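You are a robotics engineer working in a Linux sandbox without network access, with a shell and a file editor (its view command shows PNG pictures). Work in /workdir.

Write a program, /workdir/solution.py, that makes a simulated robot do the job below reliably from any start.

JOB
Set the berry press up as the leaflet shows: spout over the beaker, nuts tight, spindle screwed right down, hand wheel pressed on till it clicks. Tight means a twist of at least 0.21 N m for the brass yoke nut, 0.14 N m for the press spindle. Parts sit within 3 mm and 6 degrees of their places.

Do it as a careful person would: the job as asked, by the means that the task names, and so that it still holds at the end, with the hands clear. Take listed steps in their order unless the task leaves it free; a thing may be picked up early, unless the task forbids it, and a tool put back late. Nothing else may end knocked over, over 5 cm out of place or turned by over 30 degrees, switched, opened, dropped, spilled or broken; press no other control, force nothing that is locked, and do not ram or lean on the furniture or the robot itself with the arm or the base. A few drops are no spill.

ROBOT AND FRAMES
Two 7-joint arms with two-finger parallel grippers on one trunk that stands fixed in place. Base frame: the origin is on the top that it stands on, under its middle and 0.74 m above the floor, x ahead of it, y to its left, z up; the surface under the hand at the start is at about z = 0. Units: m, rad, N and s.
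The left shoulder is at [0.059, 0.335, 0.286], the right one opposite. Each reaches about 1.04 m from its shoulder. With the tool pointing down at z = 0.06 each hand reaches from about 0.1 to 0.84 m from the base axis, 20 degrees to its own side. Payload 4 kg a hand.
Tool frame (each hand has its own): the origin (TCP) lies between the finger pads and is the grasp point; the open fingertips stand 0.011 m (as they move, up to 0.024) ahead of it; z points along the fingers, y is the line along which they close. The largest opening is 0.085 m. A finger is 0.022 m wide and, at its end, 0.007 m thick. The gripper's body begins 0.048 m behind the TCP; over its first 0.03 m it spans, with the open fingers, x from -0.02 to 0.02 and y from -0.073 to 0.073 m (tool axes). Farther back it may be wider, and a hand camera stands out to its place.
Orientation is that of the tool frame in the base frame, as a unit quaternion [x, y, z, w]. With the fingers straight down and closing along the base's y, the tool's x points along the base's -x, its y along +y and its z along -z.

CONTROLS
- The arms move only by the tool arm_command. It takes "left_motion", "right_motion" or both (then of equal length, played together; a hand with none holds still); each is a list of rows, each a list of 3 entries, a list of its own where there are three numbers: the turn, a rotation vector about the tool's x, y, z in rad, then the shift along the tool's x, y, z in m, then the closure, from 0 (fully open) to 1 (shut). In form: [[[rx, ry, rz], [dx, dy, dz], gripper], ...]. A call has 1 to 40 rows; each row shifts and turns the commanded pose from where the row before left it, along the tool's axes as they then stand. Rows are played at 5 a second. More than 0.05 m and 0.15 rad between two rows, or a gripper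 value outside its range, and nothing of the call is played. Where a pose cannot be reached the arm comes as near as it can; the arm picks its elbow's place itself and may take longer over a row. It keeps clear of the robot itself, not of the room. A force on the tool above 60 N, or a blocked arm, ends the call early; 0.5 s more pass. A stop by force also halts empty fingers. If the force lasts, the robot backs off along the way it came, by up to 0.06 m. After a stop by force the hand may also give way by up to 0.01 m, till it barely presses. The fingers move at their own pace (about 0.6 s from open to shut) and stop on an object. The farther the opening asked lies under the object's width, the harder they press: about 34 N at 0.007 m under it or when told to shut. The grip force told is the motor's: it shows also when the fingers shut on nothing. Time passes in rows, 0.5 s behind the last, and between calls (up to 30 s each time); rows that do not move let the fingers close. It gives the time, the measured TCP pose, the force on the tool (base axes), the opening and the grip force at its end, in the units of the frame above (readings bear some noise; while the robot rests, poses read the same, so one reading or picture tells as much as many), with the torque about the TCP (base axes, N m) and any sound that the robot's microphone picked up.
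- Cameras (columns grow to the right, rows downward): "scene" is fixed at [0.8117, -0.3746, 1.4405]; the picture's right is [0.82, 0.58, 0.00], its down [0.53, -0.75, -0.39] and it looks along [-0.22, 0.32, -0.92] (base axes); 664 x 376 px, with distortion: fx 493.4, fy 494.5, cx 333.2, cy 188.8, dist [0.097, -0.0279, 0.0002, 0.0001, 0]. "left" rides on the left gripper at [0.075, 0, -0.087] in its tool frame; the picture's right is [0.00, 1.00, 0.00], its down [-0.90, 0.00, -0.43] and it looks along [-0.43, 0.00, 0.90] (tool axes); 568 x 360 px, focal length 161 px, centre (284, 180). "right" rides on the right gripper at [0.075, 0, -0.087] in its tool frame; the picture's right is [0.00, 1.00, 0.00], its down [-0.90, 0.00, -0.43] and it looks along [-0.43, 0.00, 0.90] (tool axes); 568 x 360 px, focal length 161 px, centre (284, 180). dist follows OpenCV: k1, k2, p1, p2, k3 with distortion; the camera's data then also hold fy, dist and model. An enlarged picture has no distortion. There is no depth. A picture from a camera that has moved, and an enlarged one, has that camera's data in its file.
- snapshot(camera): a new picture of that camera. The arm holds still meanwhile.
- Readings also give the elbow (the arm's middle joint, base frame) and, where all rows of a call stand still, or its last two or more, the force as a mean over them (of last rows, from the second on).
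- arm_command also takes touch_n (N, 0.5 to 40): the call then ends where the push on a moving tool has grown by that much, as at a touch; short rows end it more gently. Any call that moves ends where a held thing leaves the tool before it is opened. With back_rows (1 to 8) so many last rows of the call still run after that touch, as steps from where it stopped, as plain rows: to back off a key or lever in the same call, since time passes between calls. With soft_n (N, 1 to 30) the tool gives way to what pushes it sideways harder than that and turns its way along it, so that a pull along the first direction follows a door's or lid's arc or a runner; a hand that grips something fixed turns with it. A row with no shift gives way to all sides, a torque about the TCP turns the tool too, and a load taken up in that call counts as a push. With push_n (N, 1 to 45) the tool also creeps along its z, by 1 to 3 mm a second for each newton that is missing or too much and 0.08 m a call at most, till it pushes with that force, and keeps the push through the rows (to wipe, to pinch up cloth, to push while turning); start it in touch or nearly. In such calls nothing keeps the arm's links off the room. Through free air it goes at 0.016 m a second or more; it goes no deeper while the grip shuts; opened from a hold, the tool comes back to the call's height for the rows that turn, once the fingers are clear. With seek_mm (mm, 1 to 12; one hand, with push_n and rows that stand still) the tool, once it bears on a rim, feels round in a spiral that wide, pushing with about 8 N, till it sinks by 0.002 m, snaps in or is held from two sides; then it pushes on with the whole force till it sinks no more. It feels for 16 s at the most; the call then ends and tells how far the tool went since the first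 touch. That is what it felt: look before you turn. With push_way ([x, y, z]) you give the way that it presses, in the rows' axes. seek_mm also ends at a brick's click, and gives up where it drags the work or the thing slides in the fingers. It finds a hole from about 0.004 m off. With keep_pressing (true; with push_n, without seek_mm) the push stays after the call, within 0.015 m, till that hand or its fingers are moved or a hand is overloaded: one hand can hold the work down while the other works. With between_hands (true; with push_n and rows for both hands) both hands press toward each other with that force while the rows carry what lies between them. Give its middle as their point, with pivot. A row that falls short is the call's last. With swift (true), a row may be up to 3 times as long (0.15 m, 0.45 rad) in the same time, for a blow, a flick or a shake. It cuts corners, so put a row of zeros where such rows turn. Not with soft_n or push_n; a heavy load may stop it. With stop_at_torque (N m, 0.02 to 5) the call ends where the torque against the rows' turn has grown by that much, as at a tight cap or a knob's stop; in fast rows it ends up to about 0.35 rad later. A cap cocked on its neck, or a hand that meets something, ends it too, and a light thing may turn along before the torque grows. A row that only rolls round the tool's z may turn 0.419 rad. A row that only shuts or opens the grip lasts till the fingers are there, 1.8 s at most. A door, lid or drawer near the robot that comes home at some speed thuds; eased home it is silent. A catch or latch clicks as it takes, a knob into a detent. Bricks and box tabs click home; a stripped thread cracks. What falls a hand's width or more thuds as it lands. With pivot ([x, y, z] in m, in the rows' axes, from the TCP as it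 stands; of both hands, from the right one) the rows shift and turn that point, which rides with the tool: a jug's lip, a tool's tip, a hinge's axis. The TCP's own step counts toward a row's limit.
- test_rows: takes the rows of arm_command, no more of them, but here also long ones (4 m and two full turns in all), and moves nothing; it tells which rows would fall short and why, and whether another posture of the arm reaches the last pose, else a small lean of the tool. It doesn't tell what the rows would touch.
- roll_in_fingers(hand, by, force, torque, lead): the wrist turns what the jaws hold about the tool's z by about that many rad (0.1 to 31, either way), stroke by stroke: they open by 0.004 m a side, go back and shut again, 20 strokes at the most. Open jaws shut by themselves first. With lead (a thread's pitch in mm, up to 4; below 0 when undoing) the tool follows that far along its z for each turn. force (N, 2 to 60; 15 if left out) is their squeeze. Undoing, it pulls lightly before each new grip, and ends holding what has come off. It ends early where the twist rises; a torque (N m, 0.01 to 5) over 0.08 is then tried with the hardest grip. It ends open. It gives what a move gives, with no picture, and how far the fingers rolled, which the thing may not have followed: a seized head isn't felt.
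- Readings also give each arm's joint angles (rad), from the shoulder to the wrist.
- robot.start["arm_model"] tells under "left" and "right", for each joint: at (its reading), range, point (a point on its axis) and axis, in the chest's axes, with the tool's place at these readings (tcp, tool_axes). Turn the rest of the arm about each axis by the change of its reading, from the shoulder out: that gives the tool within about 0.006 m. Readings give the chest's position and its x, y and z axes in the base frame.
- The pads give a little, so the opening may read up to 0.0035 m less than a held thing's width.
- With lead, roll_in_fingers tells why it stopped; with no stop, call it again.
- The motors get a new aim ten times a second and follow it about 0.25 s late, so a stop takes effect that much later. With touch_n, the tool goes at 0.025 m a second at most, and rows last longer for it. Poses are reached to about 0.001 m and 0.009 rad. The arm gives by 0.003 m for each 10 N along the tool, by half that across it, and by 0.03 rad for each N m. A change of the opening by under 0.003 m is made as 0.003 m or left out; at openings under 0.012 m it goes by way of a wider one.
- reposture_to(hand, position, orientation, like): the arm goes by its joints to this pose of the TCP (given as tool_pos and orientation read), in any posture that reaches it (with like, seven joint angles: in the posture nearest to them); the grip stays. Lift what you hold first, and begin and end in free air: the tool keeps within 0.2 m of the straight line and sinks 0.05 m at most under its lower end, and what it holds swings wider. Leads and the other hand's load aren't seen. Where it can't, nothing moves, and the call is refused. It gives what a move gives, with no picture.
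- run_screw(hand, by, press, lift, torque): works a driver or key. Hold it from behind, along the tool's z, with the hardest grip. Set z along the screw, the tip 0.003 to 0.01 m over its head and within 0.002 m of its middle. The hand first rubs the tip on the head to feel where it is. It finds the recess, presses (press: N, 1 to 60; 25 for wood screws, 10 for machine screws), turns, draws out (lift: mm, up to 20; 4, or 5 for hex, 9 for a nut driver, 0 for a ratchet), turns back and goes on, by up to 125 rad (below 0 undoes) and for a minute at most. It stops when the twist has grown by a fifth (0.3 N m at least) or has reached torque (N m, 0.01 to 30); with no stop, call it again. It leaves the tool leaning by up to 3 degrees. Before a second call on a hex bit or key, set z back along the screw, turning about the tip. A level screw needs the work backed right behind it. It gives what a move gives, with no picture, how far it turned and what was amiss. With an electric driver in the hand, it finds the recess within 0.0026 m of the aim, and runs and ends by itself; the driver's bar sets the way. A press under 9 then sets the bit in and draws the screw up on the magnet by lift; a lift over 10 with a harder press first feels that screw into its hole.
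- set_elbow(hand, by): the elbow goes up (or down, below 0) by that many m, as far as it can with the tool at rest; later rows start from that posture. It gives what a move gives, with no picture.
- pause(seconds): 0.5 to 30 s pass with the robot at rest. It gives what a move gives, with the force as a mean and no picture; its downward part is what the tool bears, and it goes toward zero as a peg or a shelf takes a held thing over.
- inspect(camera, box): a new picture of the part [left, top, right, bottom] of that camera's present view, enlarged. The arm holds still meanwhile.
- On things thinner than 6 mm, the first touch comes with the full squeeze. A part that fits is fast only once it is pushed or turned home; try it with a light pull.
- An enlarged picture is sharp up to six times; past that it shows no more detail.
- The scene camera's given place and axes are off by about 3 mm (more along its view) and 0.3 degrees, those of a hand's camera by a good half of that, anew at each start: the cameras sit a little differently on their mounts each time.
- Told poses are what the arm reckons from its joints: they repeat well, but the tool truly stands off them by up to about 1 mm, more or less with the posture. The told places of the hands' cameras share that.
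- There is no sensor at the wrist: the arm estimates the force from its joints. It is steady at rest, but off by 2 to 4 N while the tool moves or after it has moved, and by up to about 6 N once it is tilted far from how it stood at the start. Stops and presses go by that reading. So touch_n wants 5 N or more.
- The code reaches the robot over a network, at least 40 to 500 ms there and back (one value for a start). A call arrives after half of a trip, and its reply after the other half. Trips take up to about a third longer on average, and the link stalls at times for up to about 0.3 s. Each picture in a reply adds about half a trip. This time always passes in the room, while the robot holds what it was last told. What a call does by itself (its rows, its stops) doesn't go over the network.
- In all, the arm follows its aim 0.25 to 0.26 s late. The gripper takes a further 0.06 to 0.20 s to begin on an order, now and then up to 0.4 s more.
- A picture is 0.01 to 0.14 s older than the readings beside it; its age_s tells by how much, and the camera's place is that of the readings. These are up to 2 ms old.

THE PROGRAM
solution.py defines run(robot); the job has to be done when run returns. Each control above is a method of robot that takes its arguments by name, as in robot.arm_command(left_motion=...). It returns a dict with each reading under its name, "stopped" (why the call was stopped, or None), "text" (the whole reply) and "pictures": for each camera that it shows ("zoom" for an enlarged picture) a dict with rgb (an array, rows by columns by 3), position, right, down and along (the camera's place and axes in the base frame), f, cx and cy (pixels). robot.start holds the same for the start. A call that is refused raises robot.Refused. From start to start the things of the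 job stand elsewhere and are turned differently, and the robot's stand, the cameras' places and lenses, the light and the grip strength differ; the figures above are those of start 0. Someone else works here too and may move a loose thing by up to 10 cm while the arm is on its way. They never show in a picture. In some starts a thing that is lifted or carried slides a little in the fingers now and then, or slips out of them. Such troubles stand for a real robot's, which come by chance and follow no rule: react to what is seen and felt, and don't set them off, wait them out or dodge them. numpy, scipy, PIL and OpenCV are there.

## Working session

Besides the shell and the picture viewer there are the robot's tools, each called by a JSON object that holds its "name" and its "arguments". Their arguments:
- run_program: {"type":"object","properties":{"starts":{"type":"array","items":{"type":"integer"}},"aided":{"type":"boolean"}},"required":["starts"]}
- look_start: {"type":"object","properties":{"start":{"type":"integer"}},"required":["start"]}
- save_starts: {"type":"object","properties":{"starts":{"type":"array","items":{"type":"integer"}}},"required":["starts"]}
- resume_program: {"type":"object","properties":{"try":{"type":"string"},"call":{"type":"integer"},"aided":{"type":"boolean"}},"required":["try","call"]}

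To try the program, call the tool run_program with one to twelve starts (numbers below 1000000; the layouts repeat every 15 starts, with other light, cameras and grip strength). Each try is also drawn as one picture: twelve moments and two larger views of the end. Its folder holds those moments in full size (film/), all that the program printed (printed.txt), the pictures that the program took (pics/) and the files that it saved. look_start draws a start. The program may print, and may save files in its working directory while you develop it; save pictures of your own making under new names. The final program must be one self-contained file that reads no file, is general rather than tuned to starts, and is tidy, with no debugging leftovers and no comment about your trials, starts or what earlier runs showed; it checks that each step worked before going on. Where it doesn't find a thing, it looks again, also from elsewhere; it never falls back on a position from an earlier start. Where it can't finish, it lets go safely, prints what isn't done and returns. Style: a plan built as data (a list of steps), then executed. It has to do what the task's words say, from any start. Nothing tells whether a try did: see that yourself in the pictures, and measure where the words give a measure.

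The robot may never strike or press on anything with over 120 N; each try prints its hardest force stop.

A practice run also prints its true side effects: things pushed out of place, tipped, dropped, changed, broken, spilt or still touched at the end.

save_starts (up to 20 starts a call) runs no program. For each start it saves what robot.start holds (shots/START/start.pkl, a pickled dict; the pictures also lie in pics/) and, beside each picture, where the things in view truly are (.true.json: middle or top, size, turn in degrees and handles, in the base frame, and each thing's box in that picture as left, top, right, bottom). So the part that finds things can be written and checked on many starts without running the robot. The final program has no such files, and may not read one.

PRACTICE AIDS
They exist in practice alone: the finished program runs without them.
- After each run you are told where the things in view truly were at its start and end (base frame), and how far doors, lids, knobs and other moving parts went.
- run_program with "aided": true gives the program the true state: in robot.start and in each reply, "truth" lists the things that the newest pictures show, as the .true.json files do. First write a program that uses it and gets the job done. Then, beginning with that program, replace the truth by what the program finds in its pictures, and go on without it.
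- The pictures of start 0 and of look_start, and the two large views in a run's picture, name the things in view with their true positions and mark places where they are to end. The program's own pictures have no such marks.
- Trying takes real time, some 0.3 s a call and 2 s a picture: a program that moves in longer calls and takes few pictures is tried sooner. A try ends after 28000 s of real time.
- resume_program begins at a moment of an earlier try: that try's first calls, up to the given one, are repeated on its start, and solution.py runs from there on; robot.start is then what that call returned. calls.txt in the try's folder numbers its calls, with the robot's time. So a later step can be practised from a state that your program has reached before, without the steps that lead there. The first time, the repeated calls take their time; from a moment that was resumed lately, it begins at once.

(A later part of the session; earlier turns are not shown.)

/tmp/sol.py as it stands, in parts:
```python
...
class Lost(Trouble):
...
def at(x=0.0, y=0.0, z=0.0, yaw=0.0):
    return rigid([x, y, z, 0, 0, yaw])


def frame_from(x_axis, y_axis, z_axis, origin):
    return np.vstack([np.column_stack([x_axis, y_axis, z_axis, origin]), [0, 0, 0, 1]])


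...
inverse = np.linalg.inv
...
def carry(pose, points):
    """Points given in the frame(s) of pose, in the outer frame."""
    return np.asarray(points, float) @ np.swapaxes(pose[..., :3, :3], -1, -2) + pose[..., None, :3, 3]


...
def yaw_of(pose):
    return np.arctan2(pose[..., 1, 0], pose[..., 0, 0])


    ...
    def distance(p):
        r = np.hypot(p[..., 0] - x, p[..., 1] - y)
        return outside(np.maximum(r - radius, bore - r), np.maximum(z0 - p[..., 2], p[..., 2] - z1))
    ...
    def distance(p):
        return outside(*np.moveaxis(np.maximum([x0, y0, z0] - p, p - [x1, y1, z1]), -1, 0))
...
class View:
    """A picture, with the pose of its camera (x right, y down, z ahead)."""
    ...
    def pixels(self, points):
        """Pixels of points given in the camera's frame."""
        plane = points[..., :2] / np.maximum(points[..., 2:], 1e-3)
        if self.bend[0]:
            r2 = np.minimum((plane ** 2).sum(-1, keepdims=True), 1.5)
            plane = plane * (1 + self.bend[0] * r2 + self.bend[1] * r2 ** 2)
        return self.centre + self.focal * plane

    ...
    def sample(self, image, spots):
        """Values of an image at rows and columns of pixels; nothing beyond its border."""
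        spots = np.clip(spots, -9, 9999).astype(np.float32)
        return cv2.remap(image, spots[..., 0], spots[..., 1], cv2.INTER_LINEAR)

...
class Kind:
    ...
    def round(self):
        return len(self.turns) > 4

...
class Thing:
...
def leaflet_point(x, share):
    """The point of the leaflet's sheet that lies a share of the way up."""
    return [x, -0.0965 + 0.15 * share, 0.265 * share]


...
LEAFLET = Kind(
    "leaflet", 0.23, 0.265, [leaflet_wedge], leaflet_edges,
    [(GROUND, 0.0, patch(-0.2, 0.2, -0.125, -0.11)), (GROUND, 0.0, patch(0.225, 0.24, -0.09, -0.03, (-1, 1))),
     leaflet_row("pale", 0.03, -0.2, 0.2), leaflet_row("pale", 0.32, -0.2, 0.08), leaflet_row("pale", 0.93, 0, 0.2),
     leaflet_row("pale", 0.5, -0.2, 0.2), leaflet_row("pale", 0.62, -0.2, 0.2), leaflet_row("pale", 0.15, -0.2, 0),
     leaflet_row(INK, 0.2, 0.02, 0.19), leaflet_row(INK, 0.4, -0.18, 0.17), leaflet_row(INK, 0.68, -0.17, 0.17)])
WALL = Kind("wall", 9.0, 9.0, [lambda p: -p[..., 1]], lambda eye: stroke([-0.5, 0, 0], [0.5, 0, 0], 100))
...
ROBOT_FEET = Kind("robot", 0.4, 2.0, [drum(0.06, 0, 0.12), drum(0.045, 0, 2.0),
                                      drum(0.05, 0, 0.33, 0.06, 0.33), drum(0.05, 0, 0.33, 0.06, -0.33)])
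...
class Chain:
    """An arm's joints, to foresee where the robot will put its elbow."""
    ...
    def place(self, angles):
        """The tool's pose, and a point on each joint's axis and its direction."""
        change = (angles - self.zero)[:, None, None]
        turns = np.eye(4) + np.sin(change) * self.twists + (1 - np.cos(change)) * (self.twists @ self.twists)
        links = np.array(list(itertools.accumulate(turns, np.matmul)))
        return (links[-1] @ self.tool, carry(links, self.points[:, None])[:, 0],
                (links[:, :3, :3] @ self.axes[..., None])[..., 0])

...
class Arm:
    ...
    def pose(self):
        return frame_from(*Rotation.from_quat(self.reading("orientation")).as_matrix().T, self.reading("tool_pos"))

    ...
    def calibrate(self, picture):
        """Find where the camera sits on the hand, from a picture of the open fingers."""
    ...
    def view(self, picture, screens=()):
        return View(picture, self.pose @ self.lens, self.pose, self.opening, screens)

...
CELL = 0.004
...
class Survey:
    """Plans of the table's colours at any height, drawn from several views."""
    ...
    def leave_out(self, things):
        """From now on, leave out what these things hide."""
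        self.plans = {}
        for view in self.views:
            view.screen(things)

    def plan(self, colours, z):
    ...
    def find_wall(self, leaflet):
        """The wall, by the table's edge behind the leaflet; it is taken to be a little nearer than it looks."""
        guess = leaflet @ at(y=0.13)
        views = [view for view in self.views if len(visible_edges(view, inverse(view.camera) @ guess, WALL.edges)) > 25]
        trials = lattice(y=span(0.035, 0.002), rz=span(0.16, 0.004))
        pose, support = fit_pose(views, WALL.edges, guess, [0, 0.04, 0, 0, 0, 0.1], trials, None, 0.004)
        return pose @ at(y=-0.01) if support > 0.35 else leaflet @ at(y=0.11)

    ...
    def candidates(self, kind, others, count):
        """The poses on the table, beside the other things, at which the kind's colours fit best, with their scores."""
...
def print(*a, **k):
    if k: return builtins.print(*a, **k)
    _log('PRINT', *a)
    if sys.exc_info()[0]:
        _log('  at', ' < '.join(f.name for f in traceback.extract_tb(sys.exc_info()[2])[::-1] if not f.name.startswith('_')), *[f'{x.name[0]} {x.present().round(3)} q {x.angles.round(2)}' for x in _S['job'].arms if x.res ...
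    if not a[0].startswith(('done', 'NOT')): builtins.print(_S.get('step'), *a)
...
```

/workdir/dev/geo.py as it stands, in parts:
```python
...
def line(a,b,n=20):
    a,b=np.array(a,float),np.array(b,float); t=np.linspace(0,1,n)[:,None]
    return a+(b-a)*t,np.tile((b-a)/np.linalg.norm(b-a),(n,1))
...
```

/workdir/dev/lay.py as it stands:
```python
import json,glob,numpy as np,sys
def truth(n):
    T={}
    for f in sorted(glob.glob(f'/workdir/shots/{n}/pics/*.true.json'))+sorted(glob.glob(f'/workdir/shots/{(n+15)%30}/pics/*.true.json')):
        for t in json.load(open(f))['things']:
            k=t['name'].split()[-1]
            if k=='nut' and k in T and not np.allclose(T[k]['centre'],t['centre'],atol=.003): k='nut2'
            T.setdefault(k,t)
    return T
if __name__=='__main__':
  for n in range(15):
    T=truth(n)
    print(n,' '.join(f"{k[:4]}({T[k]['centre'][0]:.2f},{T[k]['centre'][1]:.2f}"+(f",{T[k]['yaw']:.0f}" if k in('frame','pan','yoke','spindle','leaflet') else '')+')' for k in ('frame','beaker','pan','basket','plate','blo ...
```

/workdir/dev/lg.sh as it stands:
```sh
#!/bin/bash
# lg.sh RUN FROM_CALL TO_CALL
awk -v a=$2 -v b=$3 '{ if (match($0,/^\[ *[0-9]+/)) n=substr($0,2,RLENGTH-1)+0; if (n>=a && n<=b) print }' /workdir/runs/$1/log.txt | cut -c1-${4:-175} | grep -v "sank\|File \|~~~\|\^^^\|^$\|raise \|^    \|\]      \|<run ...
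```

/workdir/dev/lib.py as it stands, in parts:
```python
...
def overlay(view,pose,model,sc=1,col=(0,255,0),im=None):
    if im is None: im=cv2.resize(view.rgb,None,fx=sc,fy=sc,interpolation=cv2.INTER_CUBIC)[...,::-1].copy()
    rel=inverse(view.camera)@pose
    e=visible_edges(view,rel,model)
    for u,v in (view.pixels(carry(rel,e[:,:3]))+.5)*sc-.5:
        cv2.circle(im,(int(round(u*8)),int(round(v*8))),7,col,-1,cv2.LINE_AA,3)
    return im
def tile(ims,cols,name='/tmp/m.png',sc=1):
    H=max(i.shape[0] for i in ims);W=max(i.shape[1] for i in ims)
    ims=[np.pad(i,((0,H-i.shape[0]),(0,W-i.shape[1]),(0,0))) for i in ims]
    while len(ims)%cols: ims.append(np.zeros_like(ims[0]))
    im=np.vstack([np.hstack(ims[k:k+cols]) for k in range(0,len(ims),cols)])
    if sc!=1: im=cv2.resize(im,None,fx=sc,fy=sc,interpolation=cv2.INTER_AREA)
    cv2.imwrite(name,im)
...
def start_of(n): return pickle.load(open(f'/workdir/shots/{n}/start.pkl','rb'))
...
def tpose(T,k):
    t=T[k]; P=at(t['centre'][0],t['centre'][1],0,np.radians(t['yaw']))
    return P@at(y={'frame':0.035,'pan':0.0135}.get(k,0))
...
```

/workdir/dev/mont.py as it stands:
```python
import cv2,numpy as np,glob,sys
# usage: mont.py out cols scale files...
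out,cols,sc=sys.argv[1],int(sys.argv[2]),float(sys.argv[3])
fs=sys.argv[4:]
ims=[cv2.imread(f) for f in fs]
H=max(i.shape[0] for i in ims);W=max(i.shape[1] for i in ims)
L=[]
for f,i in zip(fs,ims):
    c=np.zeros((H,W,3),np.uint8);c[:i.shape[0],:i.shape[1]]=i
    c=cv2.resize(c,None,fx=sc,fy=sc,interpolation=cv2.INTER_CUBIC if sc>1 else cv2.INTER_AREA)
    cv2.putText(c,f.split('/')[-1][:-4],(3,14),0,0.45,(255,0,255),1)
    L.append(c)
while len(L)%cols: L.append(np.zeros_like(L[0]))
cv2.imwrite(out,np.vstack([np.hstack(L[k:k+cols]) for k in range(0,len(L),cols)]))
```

```bash
cd /workdir && cat > /tmp/t.py <<'E'
exec(open('/workdir/dev/lib.py').read())
for run,name,qs in (('025_start58','left',[[-0.24,0.58,-1.17,1.63,0.59,1.29,2.33]]),('025_start63','right',[[-0.44,0.24,-0.68,1.57,0.15,1.39,-0.18],[-0.23,0.46,-0.57,1.26,0.14,1.56,-0.94],[-0.25,0.42,-0.6,1.33,0.15,1.56,-0.81]])):
    st=pickle.load(open(f'/workdir/runs/{run}/state5.pkl','rb')); s=st['start']
    ch=Chain(s['arm_model'][name],frame_from(*s['chest axes'],s['chest position']))
    W=[p for k,p in st['fixtures'] if k=='WALL'][0]; L=[p for k,p in st['fixtures'] if k=='LEAFLET'][0]
    print(run,'wall',W[:2,3],np.degrees(yaw_of(W)),'leaflet',L[:2,3],np.degrees(yaw_of(L)), 'chest',s['chest position'],s['chest axes'])
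    for q in qs:
        t,p,a=ch.place(np.array(q))
        print(' shoulder',p[1],'elbow',p[3],'axis',a[3],'wall gap',Thing(WALL,W).distance(p[[1,3]]))
E
python3 /tmp/t.py; grep -h "^\[.*survey.*wall" runs/025_*/log.txt | awk '!s[$0]++' | head -40
```

```text
025_start58 wall [0.488  0.4453] -0.060776270178366225 leaflet [0.488 0.316] 0.0 chest [-0.0, 0.0001, 0.2858] [[1.0, 0.0, 0.0], [0.0, 1.0, 0.0], [0.0, 0.0, 1.0]]
 shoulder [0.0587 0.3353 0.2858] elbow [0.2769 0.3927 0.641 ] axis [ 0.6553  0.5621 -0.5046] wall gap [0.1104 0.0528]
025_start63 wall [ 0.5915 -0.463 ] -177.08925345751985 leaflet [ 0.592 -0.324] 180.0 chest [0.0, 0.0, 0.2859] [[1.0, 0.0, 0.0], [0.0, 1.0, 0.0], [0.0, 0.0, 1.0]]
 shoulder [ 0.0578 -0.3349  0.2859] elbow [ 0.1441 -0.3771  0.6956] axis [-0.2214  0.9637  0.1495] wall gap [0.1551 0.1086]
 shoulder [ 0.0588 -0.3353  0.2859] elbow [ 0.2375 -0.3781  0.6645] axis [-0.2789  0.93    0.2396] wall gap [0.1547 0.1029]
 shoulder [ 0.0587 -0.3352  0.2859] elbow [ 0.2215 -0.3779  0.6716] axis [-0.2954  0.9273  0.2302] wall gap [0.1547 0.1038]
[ 30   45.2] survey 3 wall [0.488  0.4453] -0.1
[105  168.4] survey 14 wall [0.488  0.4453] -0.1
[328  546.6] survey 54 wall [0.488  0.4453] -0.1
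[ 31   52.7] survey 3 wall [ 0.4631 -0.4599] -179.2
[312  735.1] survey 54 wall [ 0.4631 -0.4599] -179.2
[ 30   44.6] survey 3 wall [0.544  0.4375] -0.2
[130  208.7] survey 19 wall [0.544  0.4375] -0.2
[179  283.8] survey 23 wall [0.544  0.4375] -0.2
[466 1121.9] survey 73 wall [0.544  0.4375] -0.2
[ 32   48.4] survey 3 wall [0.508  0.4446] -0.3
[ 30   52.5] survey 3 wall [ 0.5001 -0.4504] 179.7
[ 74  135.7] survey 8 wall [ 0.5001 -0.4504] 179.7
[ 30   45.1] survey 3 wall [ 0.5915 -0.463 ] -177.1
[234  366.7] survey 40 wall [ 0.5915 -0.463 ] -177.1
[ 30   45.4] survey 3 wall [0.436  0.4398] -0.1
[291  621.1] survey 51 wall [0.436  0.4398] -0.1
[ 30   44.4] survey 3 wall [0.5239 0.4454] -0.7
[219  342.5] survey 37 wall [0.5239 0.4454] -0.7
[271  430.3] survey 41 wall [0.5239 0.4454] -0.7
[311  501.1] survey 44 wall [0.5239 0.4454] -0.7
[350  566.0] survey 47 wall [0.5239 0.4454] -0.7
[389  623.2] survey 50 wall [0.5239 0.4454] -0.7
[431  690.3] survey 53 wall [0.5239 0.4454] -0.7
[472  754.5] survey 56 wall [0.5239 0.4454] -0.7
[ 30   45.9] survey 3 wall [0.5439 0.4306] -0.5
[ 30   50.0] survey 3 wall [ 0.4524 -0.4342] -179.7
[ 21   34.2] survey 3 wall [ 0.778 -0.076] -90.0
```

View /workdir/runs/025_start63/film.png

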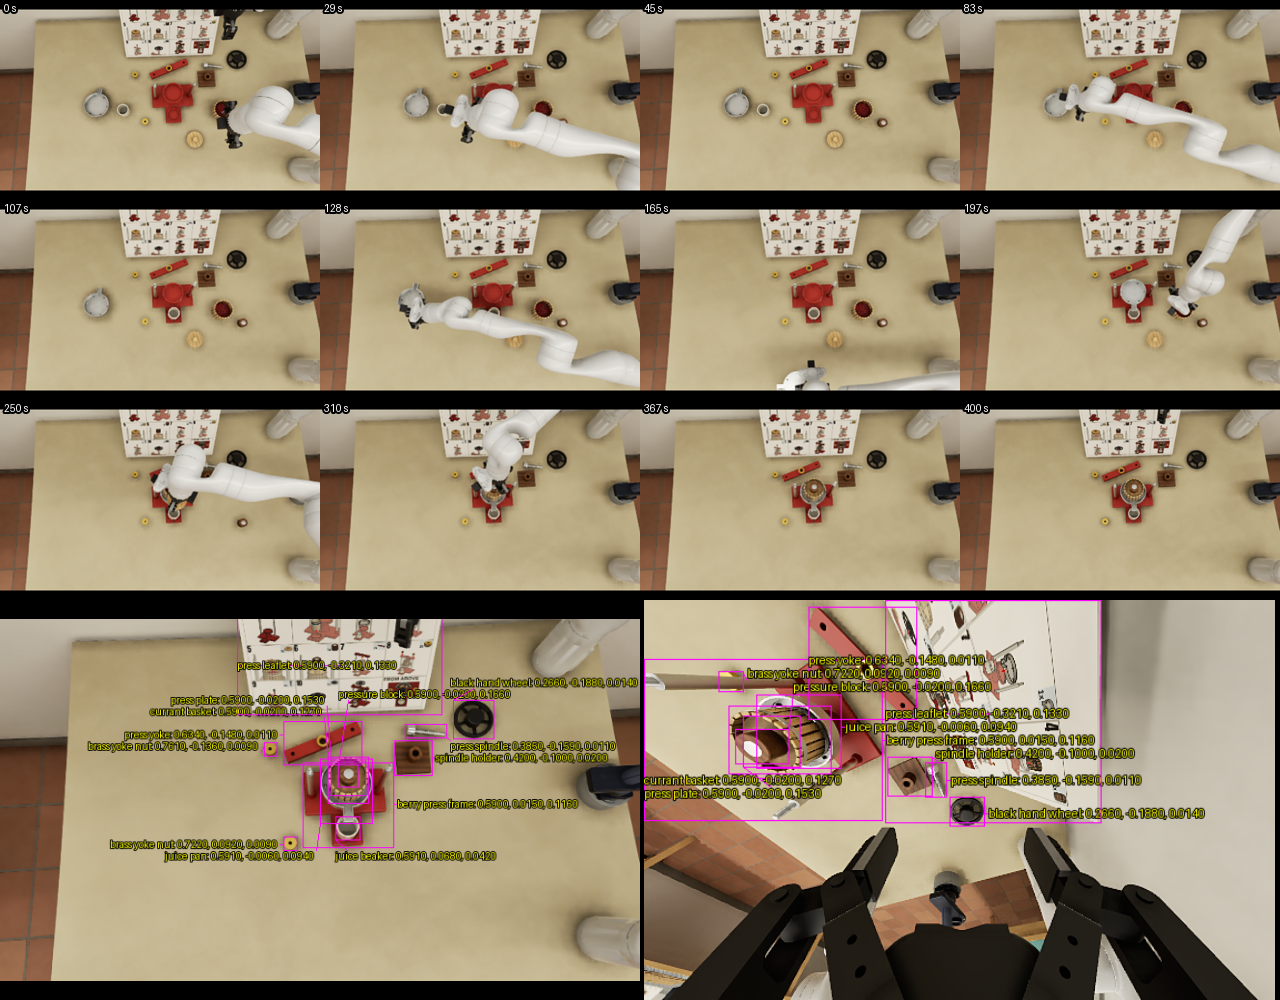

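```bash
cd /workdir && for r in 60 65 66; do echo == $r; grep -B6 -A2 "PRINT.*slipped" runs/025_start$r/log.txt | cut -c1-260; done; echo; dev/lg.sh 025_start58 50 75 230 | head -30
```

```text
== 60
[130  208.7]      second nut [0.436 0.117] err [-1.  -2.  -0.5] tilt 0.0/0
[130  208.7]      spindle [0.6771 0.1657] err [0.4 0.5 1.4] tilt 84.3/84
[130  208.7] take basket left cost 0.06 grasp [ 0.3701 -0.2126  0.0796 -0.     -0.     -1.0472] goal [ 0.5049 -0.0221  0.1686 -0.     -0.     -0.2848]
[133  226.8]   fit20 locate basket s=0.59 moved [ 0.3 -1.9 -0.3] 0.0deg err [-0.7 -0.9 -0.8] tilt 0.0/0
[135  229.1]   fit21 locate basket s=0.59 moved [ 0.2  0.1 -0.4] 0.0deg err [-0.5 -0.8 -1.1] tilt 0.0/0
[141  236.8]   said arm_command l stopped in row 6 (left hand): the held thing left the tool F [0.3, -1.3, 1.6] z 0.1119
[141  238.3] PRINT   the basket slipped out of the fingers
[141  238.3]   at call < play < follow < withdraw < take < do < carry_out l [ 0.37  -0.214  0.112 -0.    -0.007 -1.047] q [ 0.88  0.96 -0.4   1.03  0.35  1.2  -0.2 ]
[179  283.8]   fit22 follow_frame press frame s=0.50 moved [-0.  -0.2  0. ] 0.5deg err [ 0.1 -1.9 -0.3] yaw -1.5 tilt 0.0/0
--
[416 1057.4]   fit69 locate spindle s=0.75 moved [-1.4  1.3 -1.2] 15.9deg err [ 0.6 -0.2 -0.8] tilt 83.8/84
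[416 1057.4] take spindle right cost 0.51 grasp [ 0.4969 -0.2621  0.0317  0.     -0.3289  0.7175] goal [ 0.5261  0.0019  0.2846 -0.      1.1345 -1.0641]
[419 1061.5]   fit70 locate spindle s=0.84 moved [0.  0.4 0.6] 0.4deg err [ 0.5  0.5 -0.5] tilt 84.2/84
[421 1063.8]   fit71 locate spindle s=0.83 moved [ 2.7 -3.  -0.1] 2.6deg err [ 1.8 -0.9 -0.6] tilt 84.2/84
[426 1074.3]   held 0.0277 F [-0.2 -1.  -1.3]
[428 1074.3]   said arm_command r stopped in row 8 (right hand): the held thing left the tool F [0.6, -1.2, -0.4] z 0.2877
[428 1076.6] PRINT   the spindle slipped out of the fingers
[428 1076.6]   at call < play < follow < travel < peek < lower < <genexpr> < do < carry_out r [ 0.496 -0.261  0.288 -0.001 -0.334  0.667] q [ 0.04  0.16  0.02  1.81 -0.26  0.92  0.79]
[466 1121.9]   fit72 follow_frame press frame s=0.42 moved [0.  0.5 0. ] 0.3deg err [ 1.6 -0.9 -0.3] yaw -0.0 tilt 0.0/0
== 65
[237  549.7] STEP 8 start the second nut (real 1002)
[239  553.4] take nut right cost 0.36 grasp [ 0.3406  0.0037  0.0285 -0.      0.0524  2.0944] goal [ 0.4138 -0.0058  0.252  -0.      0.0524  0.74  ]
[242  561.1]   fit48 locate nut s=0.79 moved [ 1.3 -0.9  0.6] 0.0deg err [0.3 0.1 0.1] tilt 0.0/0
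[244  563.2]   fit49 locate nut s=0.97 moved [-0.4  0.4  0.7] 0.0deg err [-0.1  0.5  0.8] tilt 0.0/0
[250  574.0]   held 0.0300 F [-0.7  0.3 -0.8]
[252  574.0]   said arm_command r heard: thud | stopped in row 6 (right hand): the held thing left the tool F [-2.8, 0.6, 0.7] z 0.2161
[252  575.7] PRINT   the nut slipped out of the fingers
[252  575.7]   at call < play < follow < travel < peek < lower < <genexpr> < do < carry_out r [ 0.342  0.004  0.216 -0.002  0.047  2.099] q [ 0.58  0.45 -0.46  1.65  0.26  1.13  0.98]
[291  621.1]   fit50 follow_frame press frame s=0.40 moved [0.5 0.4 0. ] 0.4deg err [ 0.6 -1.5 -0.3] yaw -0.8 tilt 0.0/0
== 66
[219  342.5]      spindle [0.6984 0.1605] err [-0.1  0.8  0.8] tilt 83.8/84
[219  342.5] take yoke right cost 0.37 grasp [ 0.1649  0.1654  0.0284 -0.     -0.1745  1.9135] goal [ 0.5022 -0.0245  0.2284 -0.     -0.1745  0.1464]
[222  362.3]   fit38 locate yoke s=0.98 moved [-1.9  0.5  0.2] 0.2deg err [0.1 0.5 0.2] yaw -0.1 tilt 0.0/0
[224  364.6]   fit39 locate yoke s=0.96 moved [-0.3 -0.2  0.2] 0.1deg err [-0.1  0.3  0.4] yaw -0.2 tilt 0.0/0
[230  375.9]   held 0.0301 F [ 1.2 -1.2 -3.7]
[232  375.9]   said arm_command r stopped in row 5 (right hand): the held thing left the tool F [0.4, -0.5, -1.7] z 0.1686
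[232  377.5] PRINT   the yoke slipped out of the fingers
[232  377.5]   at call < play < follow < travel < peek < lower < <genexpr> < do < carry_out r [ 0.234  0.116  0.169 -0.002 -0.177  1.645] q [ 0.58  0.61 -0.86  1.76  0.53  0.85  0.  ]
[271  430.3]   fit40 follow_frame press frame s=0.50 moved [ 0.1 -0.1  0. ] 0.1deg err [ 1.3 -0.7 -0.3] yaw -0.3 tilt 0.0/0

[ 53   96.8]   said arm_command r stopped in row 10 (right hand): TOUCH F [2.0, 1.5, 0.2] z 0.0645
[ 53   99.6]   let go at z 0.0154 F [2.  1.5 0.2]
[ 56  103.4]   fit9 check_seat beaker s=0.95 moved [0.4 0.2 0.2] 0.0deg err [0.3 0.7 0.7] tilt 0.0/0
[ 56  103.4] STEP 1 set the pan on the frame, spout over the beaker (real 205)
[ 59  109.6] take juice pan left cost 0.82 grasp [ 0.1753 -0.171   0.0347 -0.      0.0524 -0.1326] goal [ 0.4039  0.052   0.1161 -0.      0.0524 -1.4324]
[ 62  113.8]   fit10 locate juice pan s=0.58 moved [-2.9 -0.  -1. ] 1.8deg err [-2.1  0.4 -4.9] yaw -1.4 tilt 0.0/0
[ 64  116.0]   fit11 locate juice pan s=0.54 moved [-0.2  2.5 -1.2] 0.0deg err [-2.2  2.9 -6.1] yaw -1.4 tilt 0.0/0
[ 66  119.5]   said arm_command l stopped in row 2 (left hand): TOUCH F [0.1, -0.4, 1.4] z 0.0358
[ 66  120.6] PRINT   the left arm met something on its way: stopped in row 2 (left hand): the force on the tool changed by as much as was asked; the commanded pose now lies on the row's line, as far along as the tool got
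[ 66  120.6]   at follow < glide < take < do < carry_out l [ 0.171 -0.169  0.036 -0.     0.054 -0.16 ] q [ 1.08  0.86 -0.4   1.57  0.35  0.8  -1.44]
```

{"name": "save_starts", "arguments": {"starts": [58,59,60,61,62,63,64,65,66,67,68,69]}}

```text
shots/58: start.pkl, pics/000_scene.true.json, pics/000_right.true.json, pics/000_left.true.json
shots/59: start.pkl, pics/000_scene.true.json, pics/000_right.true.json, pics/000_left.true.json
shots/60: start.pkl, pics/000_scene.true.json, pics/000_right.true.json, pics/000_left.true.json
shots/61: start.pkl, pics/000_scene.true.json, pics/000_right.true.json, pics/000_left.true.json
shots/62: start.pkl, pics/000_scene.true.json, pics/000_right.true.json, pics/000_left.true.json
shots/63: start.pkl, pics/000_scene.true.json, pics/000_right.true.json, pics/000_left.true.json
shots/64: start.pkl, pics/000_scene.true.json, pics/000_right.true.json, pics/000_left.true.json
shots/65: start.pkl, pics/000_scene.true.json, pics/000_right.true.json, pics/000_left.true.json
shots/66: start.pkl, pics/000_scene.true.json, pics/000_right.true.json, pics/000_left.true.json
shots/67: start.pkl, pics/000_scene.true.json, pics/000_right.true.json, pics/000_left.true.json
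shots/68: start.pkl, pics/000_scene.true.json, pics/000_right.true.json, pics/000_left.true.json
shots/69: start.pkl, pics/000_scene.true.json, pics/000_right.true.json, pics/000_left.true.json
```

```bash
cd /workdir && cat dev/show.py; python3 dev/show.py 2 1 025_start58:10 025_start58:11; dev/lg.sh 025_start58 20 32 200 | grep -i "pan"; dev/lg.sh 025_start58 100 150 230 | grep -v "\]      "
```

```text
# show.py cols scale run:n[:model] ...
exec(open('/workdir/dev/lib.py').read())
ims=[]
for a in sys.argv[3:]:
    run,n,*m=a.split(':'); f=fit_of(run,int(n)); K=KINDS[f['kind']]
    for v in f['views'][:2]:
        im=overlay(v,f['pose'],eval(m[0]) if m else K.edges,float(sys.argv[2])); cv2.putText(im,a,(4,16),0,.5,(255,0,0),1); ims.append(im)
tile(ims,int(sys.argv[1]))
[ 30   45.2]   fit2 find_parts juice pan s=0.74 moved [-1.4  0.1 -3.4] 0.1deg err [ 0.4  0.5 -3.9] yaw 0.4 tilt 0.0/0
[105  168.4]   fit12 follow_frame press frame s=0.68 moved [-0.  0.  0.] 0.0deg err [-0.9  1.4 -0.3] yaw -0.0 tilt 0.0/0
[105  168.4]   fit13 find_parts juice pan s=0.72 moved [-1.5 -0.3 -2.6] 0.0deg err [ 0.2  0.1 -3.1] yaw 0.5 tilt 0.0/0
[105  168.4] survey 14 wall [0.488  0.4453] -0.1
[105  168.4] take juice pan left cost 0.82 grasp [ 0.18   -0.1721  0.0372 -0.      0.3491 -0.1309] goal [ 0.4046  0.0472  0.1179 -0.      0.3491 -1.4324]
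[108  189.2]   fit15 locate juice pan s=0.81 moved [ 1.  -0.4  3.1] 1.0deg err [ 1.5 -0.4 -0.1] yaw -0.5 tilt 0.0/0
[110  191.5]   fit16 locate juice pan s=0.81 moved [ 0.1 -0.1  0.1] 0.1deg err [ 1.6 -0.5  0. ] yaw -0.4 tilt 0.0/0
[116  202.7]   held 0.0043 F [ 0.3 -2.2 -3.8]
[120  213.2]   fit17 peek press frame s=0.63 moved [-0.9 -0.7 -0. ] 0.5deg err [-0.4  0.2 -0.3] yaw -0.6 tilt 0.0/0
[121  213.2]   fit18 load juice pan ok=True open 0.0043 off [-0.7  0.5  1. ] [ 1.9 -0.4  1.1] err [ 0.3  0.2 -0.9] yaw 0.3 tilt 1.5/2
[124  218.8]   fit19 load juice pan ok=True open 0.0043 off [-0.6  0.6  0.9] [ 2.1 -0.6  0.7] err [-0.1 -0.1 -0.6] yaw 0.5 tilt 0.3/0
[129  223.7]   said arm_command l stopped in row 10 (left hand): TOUCH F [0.8, -0.5, -1.2] z 0.1184
[129  226.6]   let go at z 0.0777 F [ 0.8 -0.5 -1.2]
[132  230.4]   fit20 check_seat juice pan s=0.55 moved [-0.8 -0.6  0.4] 7.9deg err [-1.   0.6 -0.1] yaw 8.4 tilt 0.0/0
[132  230.4] PRINT   the juice pan does not seem to sit in its place
[132  230.4]   at check_seat < do < carry_out l [ 0.409  0.03   0.166 -0.034  0.342 -1.421] q [ 0.44  0.83 -0.75  1.34  0.61  1.53  0.18]
[142  252.0]   fit21 search_seat juice pan s=0.67 moved [-0.6 -0.1  0.6] 0.5deg err [-0.3 -0.8  0.1] yaw -0.0 tilt 0.0/0
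[142  252.0] STEP 2 set the basket in the pan (real 436)
[142  252.0] take basket left cost 0.23 grasp [ 0.6854  0.0339  0.0796 -0.     -0.      0.5236] goal [ 0.4931  0.0746  0.1686 -0.     -0.     -1.1791]
[146  259.4]   fit22 locate basket s=0.71 moved [ 1.7 -0.3 -0.3] 0.0deg err [-0.3 -0.3 -0.8] tilt 0.0/0
[148  261.6]   fit23 locate basket s=0.70 moved [0.  0.3 0.1] 0.0deg err [-0.2  0.1 -0.7] tilt 0.0/0
```

View /tmp/m.png

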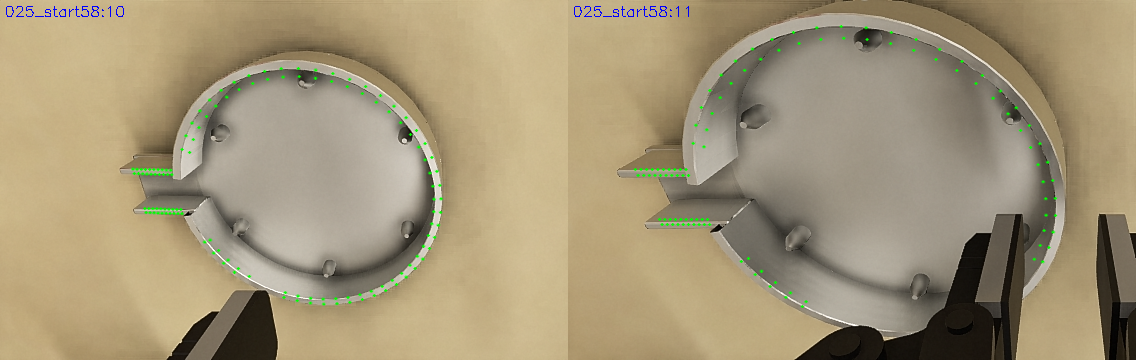

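```bash
cd /workdir && ls shots | tr '\n' ' '; cat > dev/wall.py <<'E'
exec(open('/workdir/dev/lib.py').read())
class R: pass
for n in map(int,sys.argv[1:]):
    st=start_of(n); T=truth_of(n%15)
    arms=[Arm(None,dict(st),h) for h in ('left','right')]
    for a in arms: a.calibrate(st['pictures'][a.name])
    s=Survey([a.view(st['pictures'][a.name]) for a in arms]+[View(st['pictures']['scene'])])
    feet=[Thing(ROBOT_FEET,np.eye(4))]
    L=Thing(LEAFLET,next(s.candidates(LEAFLET,feet,1))[0]); s.leave_out([L])
    W=s.find_wall(L.pose)
    d=Thing(WALL,W).distance(np.array([[0,0,0.]]))[0]
    print(n,'leaflet',L.pose[:2,3],np.degrees(yaw_of(L.pose)).round(1),'true',T['leaflet']['centre'][:2],T['leaflet']['yaw'],'| wall d %.3f yaw %.1f'%(d,np.degrees(yaw_of(W))),'behind %.3f'%Thing(WALL,W).distance(np.array([T['leaflet']['centre']]))[0],flush=True)
    if os.environ.get('SHOW'): tile([overlay(v,W@at(y=.01),WALL.edges) for v in s.views],2)
E
(python3 dev/wall.py 0 1 2 3 4 5 6 7 8 9 10 11 12 13 14 > /tmp/a.txt 2>&1 &  SHOW=1 python3 dev/wall.py 58 59 60 61 62 64 65 66 67 68 69 63 > /tmp/b.txt 2>&1; wait); cat /tmp/a.txt /tmp/b.txt
```

```text
0 1 10 11 12 13 14 15 16 17 18 19 2 20 21 22 23 24 25 26 27 28 29 3 4 5 58 59 6 60 61 62 63 64 65 66 67 68 69 7 8 9 0 leaflet [0.556 0.316] 0.0 true [0.548, 0.319] 0.0 | wall d 0.443 yaw -0.6 behind 0.118
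1 leaflet [0.5   0.308] 0.0 true [0.51, 0.308] 0.0 | wall d 0.432 yaw -0.1 behind 0.123
2 leaflet [ 0.496 -0.3  ] 180.0 true [0.498, -0.3] -179.0 | wall d 0.431 yaw -179.6 behind 0.127
3 leaflet [ 0.584 -0.316] 180.0 true [0.59, -0.321] 179.0 | wall d 0.417 yaw 179.1 behind 0.105
4 leaflet [ 0.668 -0.092] -90.0 true [0.669, -0.093] -88.0 | wall d 0.784 yaw -89.9 behind 0.115
5 leaflet [0.432 0.312] 0.0 true [0.44, 0.311] 2.0 | wall d 0.452 yaw -0.2 behind 0.139
6 leaflet [0.524 0.312] 0.0 true [0.524, 0.316] 0.0 | wall d 0.456 yaw -0.9 behind 0.132
7 leaflet [0.54 0.3 ] 0.0 true [0.543, 0.3] 3.0 | wall d 0.432 yaw 0.8 behind 0.140
8 leaflet [ 0.48  -0.296] 172.5 true [0.478, -0.296] 174.0 | wall d 0.456 yaw -179.5 behind 0.155
9 leaflet [ 0.66  -0.068] -90.0 true [0.664, -0.07] -89.0 | wall d 0.770 yaw -90.0 behind 0.106
10 leaflet [0.456 0.296] 0.0 true [0.462, 0.296] 1.0 | wall d 0.438 yaw -0.6 behind 0.137
11 leaflet [ 0.504 -0.316] 180.0 true [0.506, -0.321] 180.0 | wall d 0.440 yaw -179.4 behind 0.114
12 leaflet [0.612 0.036] -45.0 true [0.612, 0.036] -46.0 | wall d 0.589 yaw -44.5 behind 0.134
13 leaflet [0.484 0.312] 0.0 true [0.486, 0.316] 0.0 | wall d 0.449 yaw -0.4 behind 0.129
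14 leaflet [ 0.48  -0.308] 172.5 true [0.484, -0.307] 177.0 | wall d 0.455 yaw -179.8 behind 0.146
58 leaflet [0.488 0.316] 0.0 true [0.486, 0.316] 0.0 | wall d 0.446 yaw -0.1 behind 0.129
59 leaflet [ 0.484 -0.312] 172.5 true [0.484, -0.307] 177.0 | wall d 0.467 yaw -179.2 behind 0.153
60 leaflet [0.544 0.316] 0.0 true [0.548, 0.319] 0.0 | wall d 0.440 yaw -0.2 behind 0.118
61 leaflet [0.508 0.308] 0.0 true [0.51, 0.308] 0.0 | wall d 0.447 yaw -0.3 behind 0.137
62 leaflet [ 0.5 -0.3] 180.0 true [0.498, -0.3] -179.0 | wall d 0.447 yaw 179.7 behind 0.150
64 leaflet [ 0.56  -0.048] -157.5 true [0.669, -0.093] -88.0 | wall d 0.369 yaw -157.5 behind 0.027
65 leaflet [0.436 0.308] 0.0 true [0.44, 0.311] 2.0 | wall d 0.440 yaw -0.1 behind 0.129
66 leaflet [0.524 0.316] 0.0 true [0.524, 0.316] 0.0 | wall d 0.452 yaw -0.7 behind 0.129
67 leaflet [0.544 0.3  ] 0.0 true [0.543, 0.3] 3.0 | wall d 0.435 yaw -0.5 behind 0.131
68 leaflet [ 0.472 -0.296] 172.5 true [0.478, -0.296] 174.0 | wall d 0.437 yaw -179.7 behind 0.138
69 leaflet [ 0.668 -0.076] -90.0 true [0.664, -0.07] -89.0 | wall d 0.778 yaw -90.0 behind 0.114
63 leaflet [ 0.592 -0.324] 180.0 true [0.59, -0.321] 179.0 | wall d 0.492 yaw -177.1 behind 0.142
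```

```bash
cd /workdir && cp /tmp/m.png /tmp/w63.png && python3 dev/mont.py /tmp/s64.png 2 1 shots/64/pics/000_scene.png shots/64/pics/000_left.png shots/64/pics/000_right.png shots/4/pics/000_scene.png; ls /tmp/s64.png
```

```text
/tmp/s64.png
```

View /tmp/s64.png

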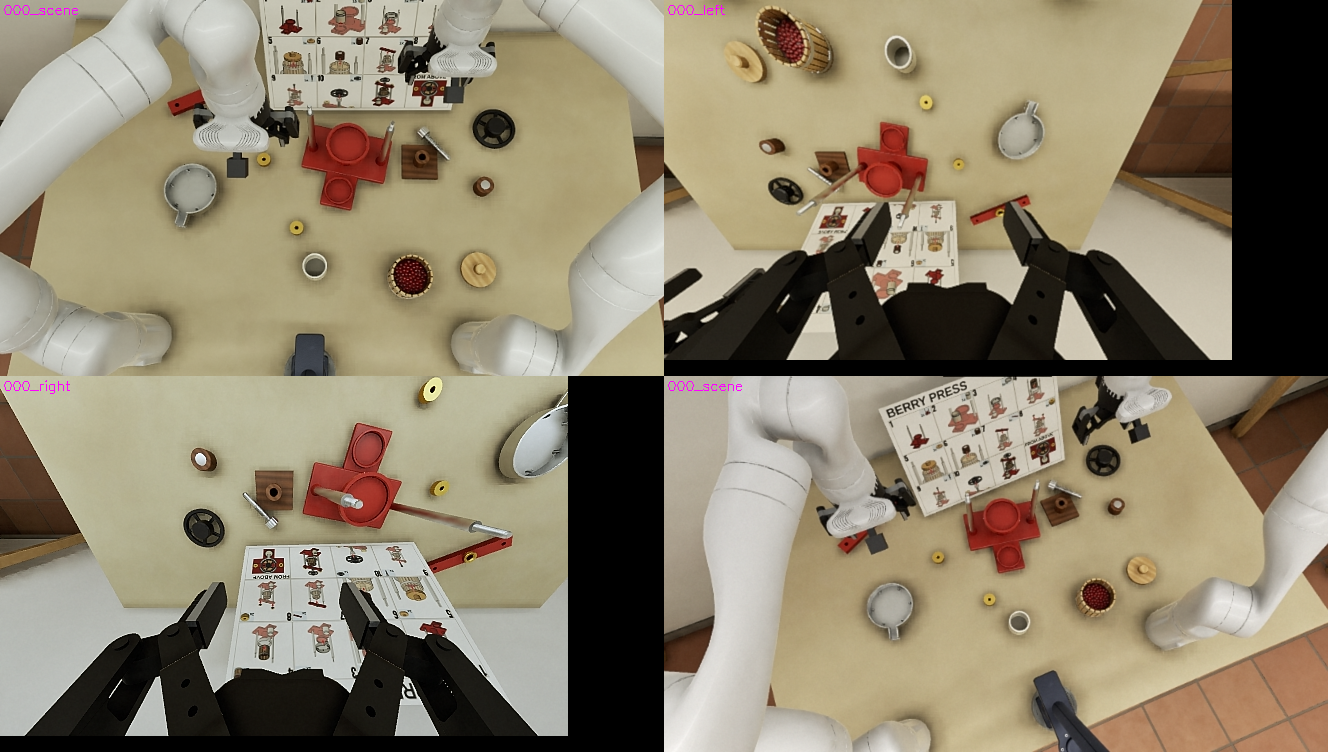

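View /tmp/w63.png

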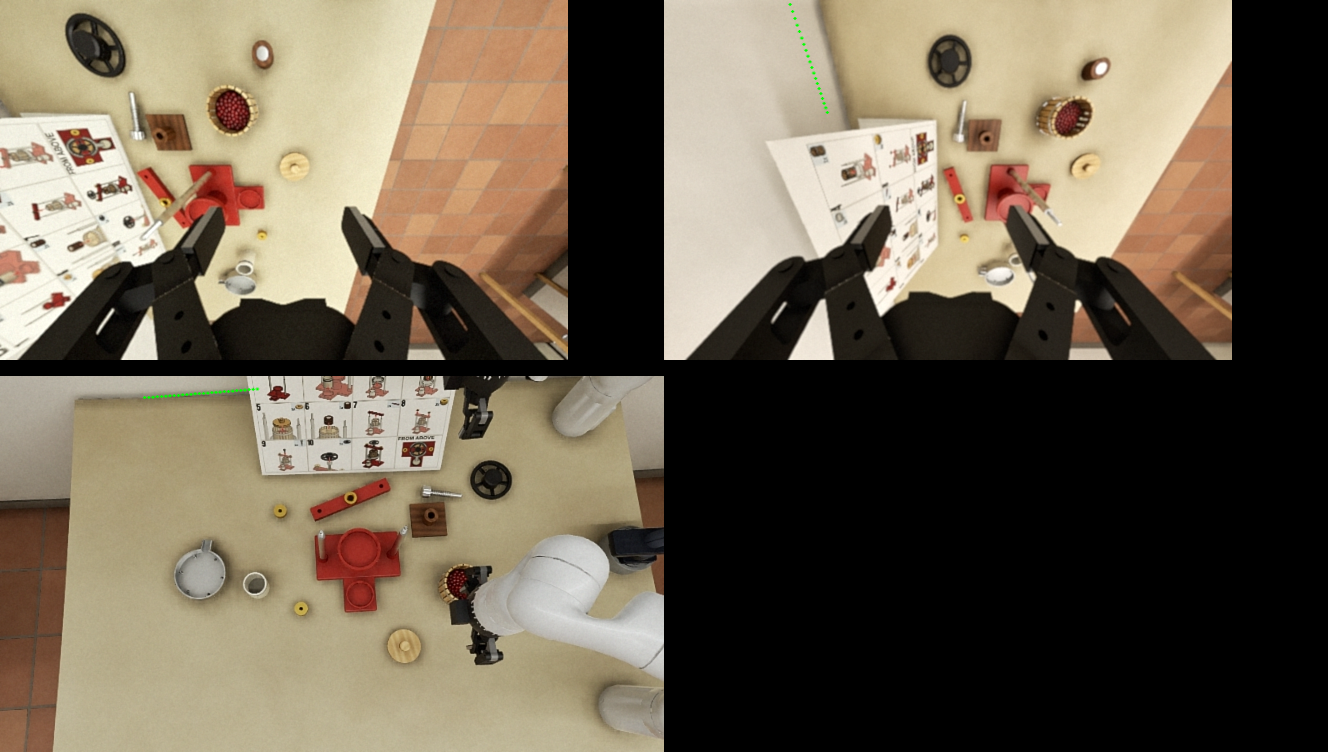

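```bash
cd /workdir && cat > /tmp/t.py <<'E'
exec(open('/workdir/dev/lib.py').read())
ims=[]
for n,c in ((4,'scene'),(64,'scene'),(64,'right'),(63,'scene'),(0,'scene'),(69,'scene')):
    st=start_of(n); T=truth_of(n%15); P=tpose(T,'leaflet')
    v=View(st['pictures'][c])
    S,X=np.meshgrid(np.arange(1.1,-.1,-1/300),np.arange(-.25,.25,.001),indexing='ij')
    pts=np.stack(leaflet_point(X,S),-1)
    im=v.sample(v.rgb,v.pixels(carry(inverse(v.camera)@P,pts.reshape(-1,3)).reshape(pts.shape)))[...,::-1].copy()
    for s in np.arange(0,1.01,.1): cv2.line(im,(0,int((1.1-s)*300)),(12,int((1.1-s)*300)),(255,0,0),1)
    for x in np.arange(-.2,.21,.05): cv2.line(im,(int((x+.25)*1000),0),(int((x+.25)*1000),12),(255,0,0),1)
    ims.append(im)
tile(ims,3)
E
python3 /tmp/t.py
```

```text
(no output)
```

View /tmp/m.png

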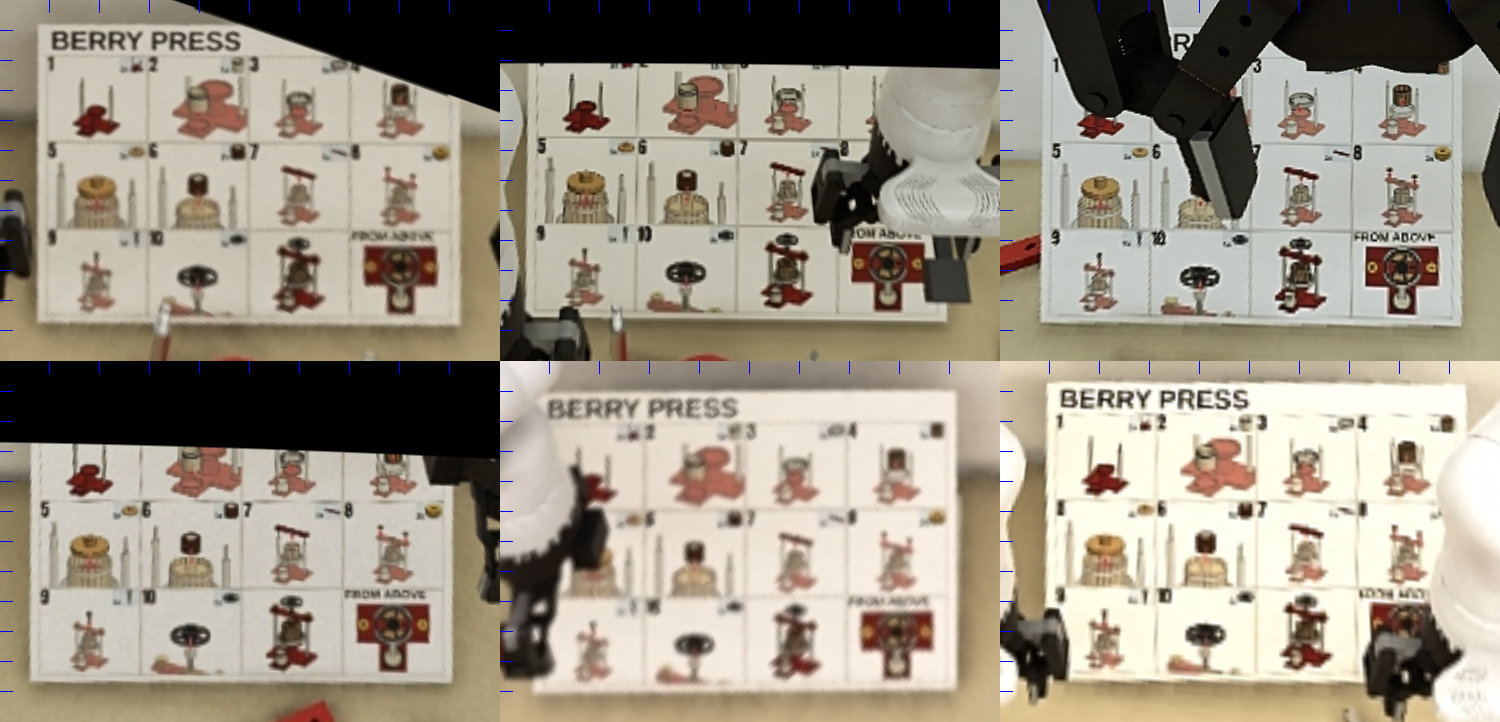

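```bash
cd /workdir && cat > /tmp/t.py <<'E'
exec(open('/workdir/dev/lib.py').read())
ims=[]
for n in (64,4,69,63):
    st=start_of(n); T=truth_of(n%15); P=tpose(T,'leaflet')
    arms=[Arm(None,dict(st),h) for h in ('left','right')]
    s=Survey([a.view(st['pictures'][a.name]) for a in arms]+[View(st['pictures']['scene'])])
    out=[]
    for col,z,pts in LEAFLET.looks:
        w=carry(P,np.c_[pts,0*pts[:,0]]); c=np.round((w[:,:2]-s.cells[0,0])/CELL).astype(int)
        out.append(s.plan(col,z)[c[:,0],c[:,1]].mean())
    print(n,np.round(out,2),[(p[:2,3],np.degrees(yaw_of(p)).round(),round(sc,2)) for p,sc in s.candidates(LEAFLET,[],3)])
    if n==64:
        pal=np.array([[120,180,200],[60,90,100],[80,160,230],[0,220,255],[20,60,120],[0,0,255],[255,255,255],[0,0,0]])
        for v,sh in zip(s.views,s.shares): ims.append((sh@pal).astype(np.uint8))
tile(ims,2)
E
python3 /tmp/t.py
```

```text
64 [0.74 0.55 0.72 0.85 0.   0.74 0.76 0.78 0.5  0.17 0.3 ] [(array([ 0.564, -0.048]), np.float64(-158.0), np.float64(0.46)), (array([ 0.568, -0.012]), np.float64(-143.0), np.float64(0.46)), (array([ 0.54 , -0.064]), np.float64(-165.0), np.float64(0.45))]
4 [0.83 0.6  0.83 0.84 0.25 0.72 0.81 0.79 0.46 0.1  0.33] [(array([ 0.668, -0.092]), np.float64(-90.0), np.float64(0.52)), (array([ 0.668, -0.124]), np.float64(-90.0), np.float64(0.48)), (array([ 0.672, -0.184]), np.float64(-90.0), np.float64(0.48))]
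69 [0.91 0.5  0.81 0.8  0.68 0.75 0.78 0.77 0.44 0.09 0.25] [(array([ 0.668, -0.076]), np.float64(-90.0), np.float64(0.54)), (array([ 0.664, -0.048]), np.float64(-90.0), np.float64(0.49)), (array([ 0.668, -0.104]), np.float64(-98.0), np.float64(0.48))]
63 [0.72 0.55 0.74 0.87 0.55 0.77 0.83 0.81 0.46 0.13 0.37] [(array([ 0.588, -0.324]), np.float64(180.0), np.float64(0.54)), (array([ 0.512, -0.32 ]), np.float64(180.0), np.float64(0.53)), (array([ 0.484, -0.32 ]), np.float64(180.0), np.float64(0.52))]
```

{"name": "save_starts", "arguments": {"starts": [70,71,72,73,74,75,76,77,78,79,80,81,82,83,84,85,86,87,94,99]}}

```text
shots/70: start.pkl, pics/000_scene.true.json, pics/000_right.true.json, pics/000_left.true.json
shots/71: start.pkl, pics/000_scene.true.json, pics/000_right.true.json, pics/000_left.true.json
shots/72: start.pkl, pics/000_scene.true.json, pics/000_right.true.json, pics/000_left.true.json
shots/73: start.pkl, pics/000_scene.true.json, pics/000_right.true.json, pics/000_left.true.json
shots/74: start.pkl, pics/000_scene.true.json, pics/000_right.true.json, pics/000_left.true.json
shots/75: start.pkl, pics/000_scene.true.json, pics/000_right.true.json, pics/000_left.true.json
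shots/76: start.pkl, pics/000_scene.true.json, pics/000_right.true.json, pics/000_left.true.json
shots/77: start.pkl, pics/000_scene.true.json, pics/000_right.true.json, pics/000_left.true.json
shots/78: start.pkl, pics/000_scene.true.json, pics/000_right.true.json, pics/000_left.true.json
shots/79: start.pkl, pics/000_scene.true.json, pics/000_right.true.json, pics/000_left.true.json
shots/80: start.pkl, pics/000_scene.true.json, pics/000_right.true.json, pics/000_left.true.json
shots/81: start.pkl, pics/000_scene.true.json, pics/000_right.true.json, pics/000_left.true.json
shots/82: start.pkl, pics/000_scene.true.json, pics/000_right.true.json, pics/000_left.true.json
shots/83: start.pkl, pics/000_scene.true.json, pics/000_right.true.json, pics/000_left.true.json
shots/84: start.pkl, pics/000_scene.true.json, pics/000_right.true.json, pics/000_left.true.json
shots/85: start.pkl, pics/000_scene.true.json, pics/000_right.true.json, pics/000_left.true.json
shots/86: start.pkl, pics/000_scene.true.json, pics/000_right.true.json, pics/000_left.true.json
shots/87: start.pkl, pics/000_scene.true.json, pics/000_right.true.json, pics/000_left.true.json
shots/94: start.pkl, pics/000_scene.true.json, pics/000_right.true.json, pics/000_left.true.json
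shots/99: start.pkl, pics/000_scene.true.json, pics/000_right.true.json, pics/000_left.true.json
```

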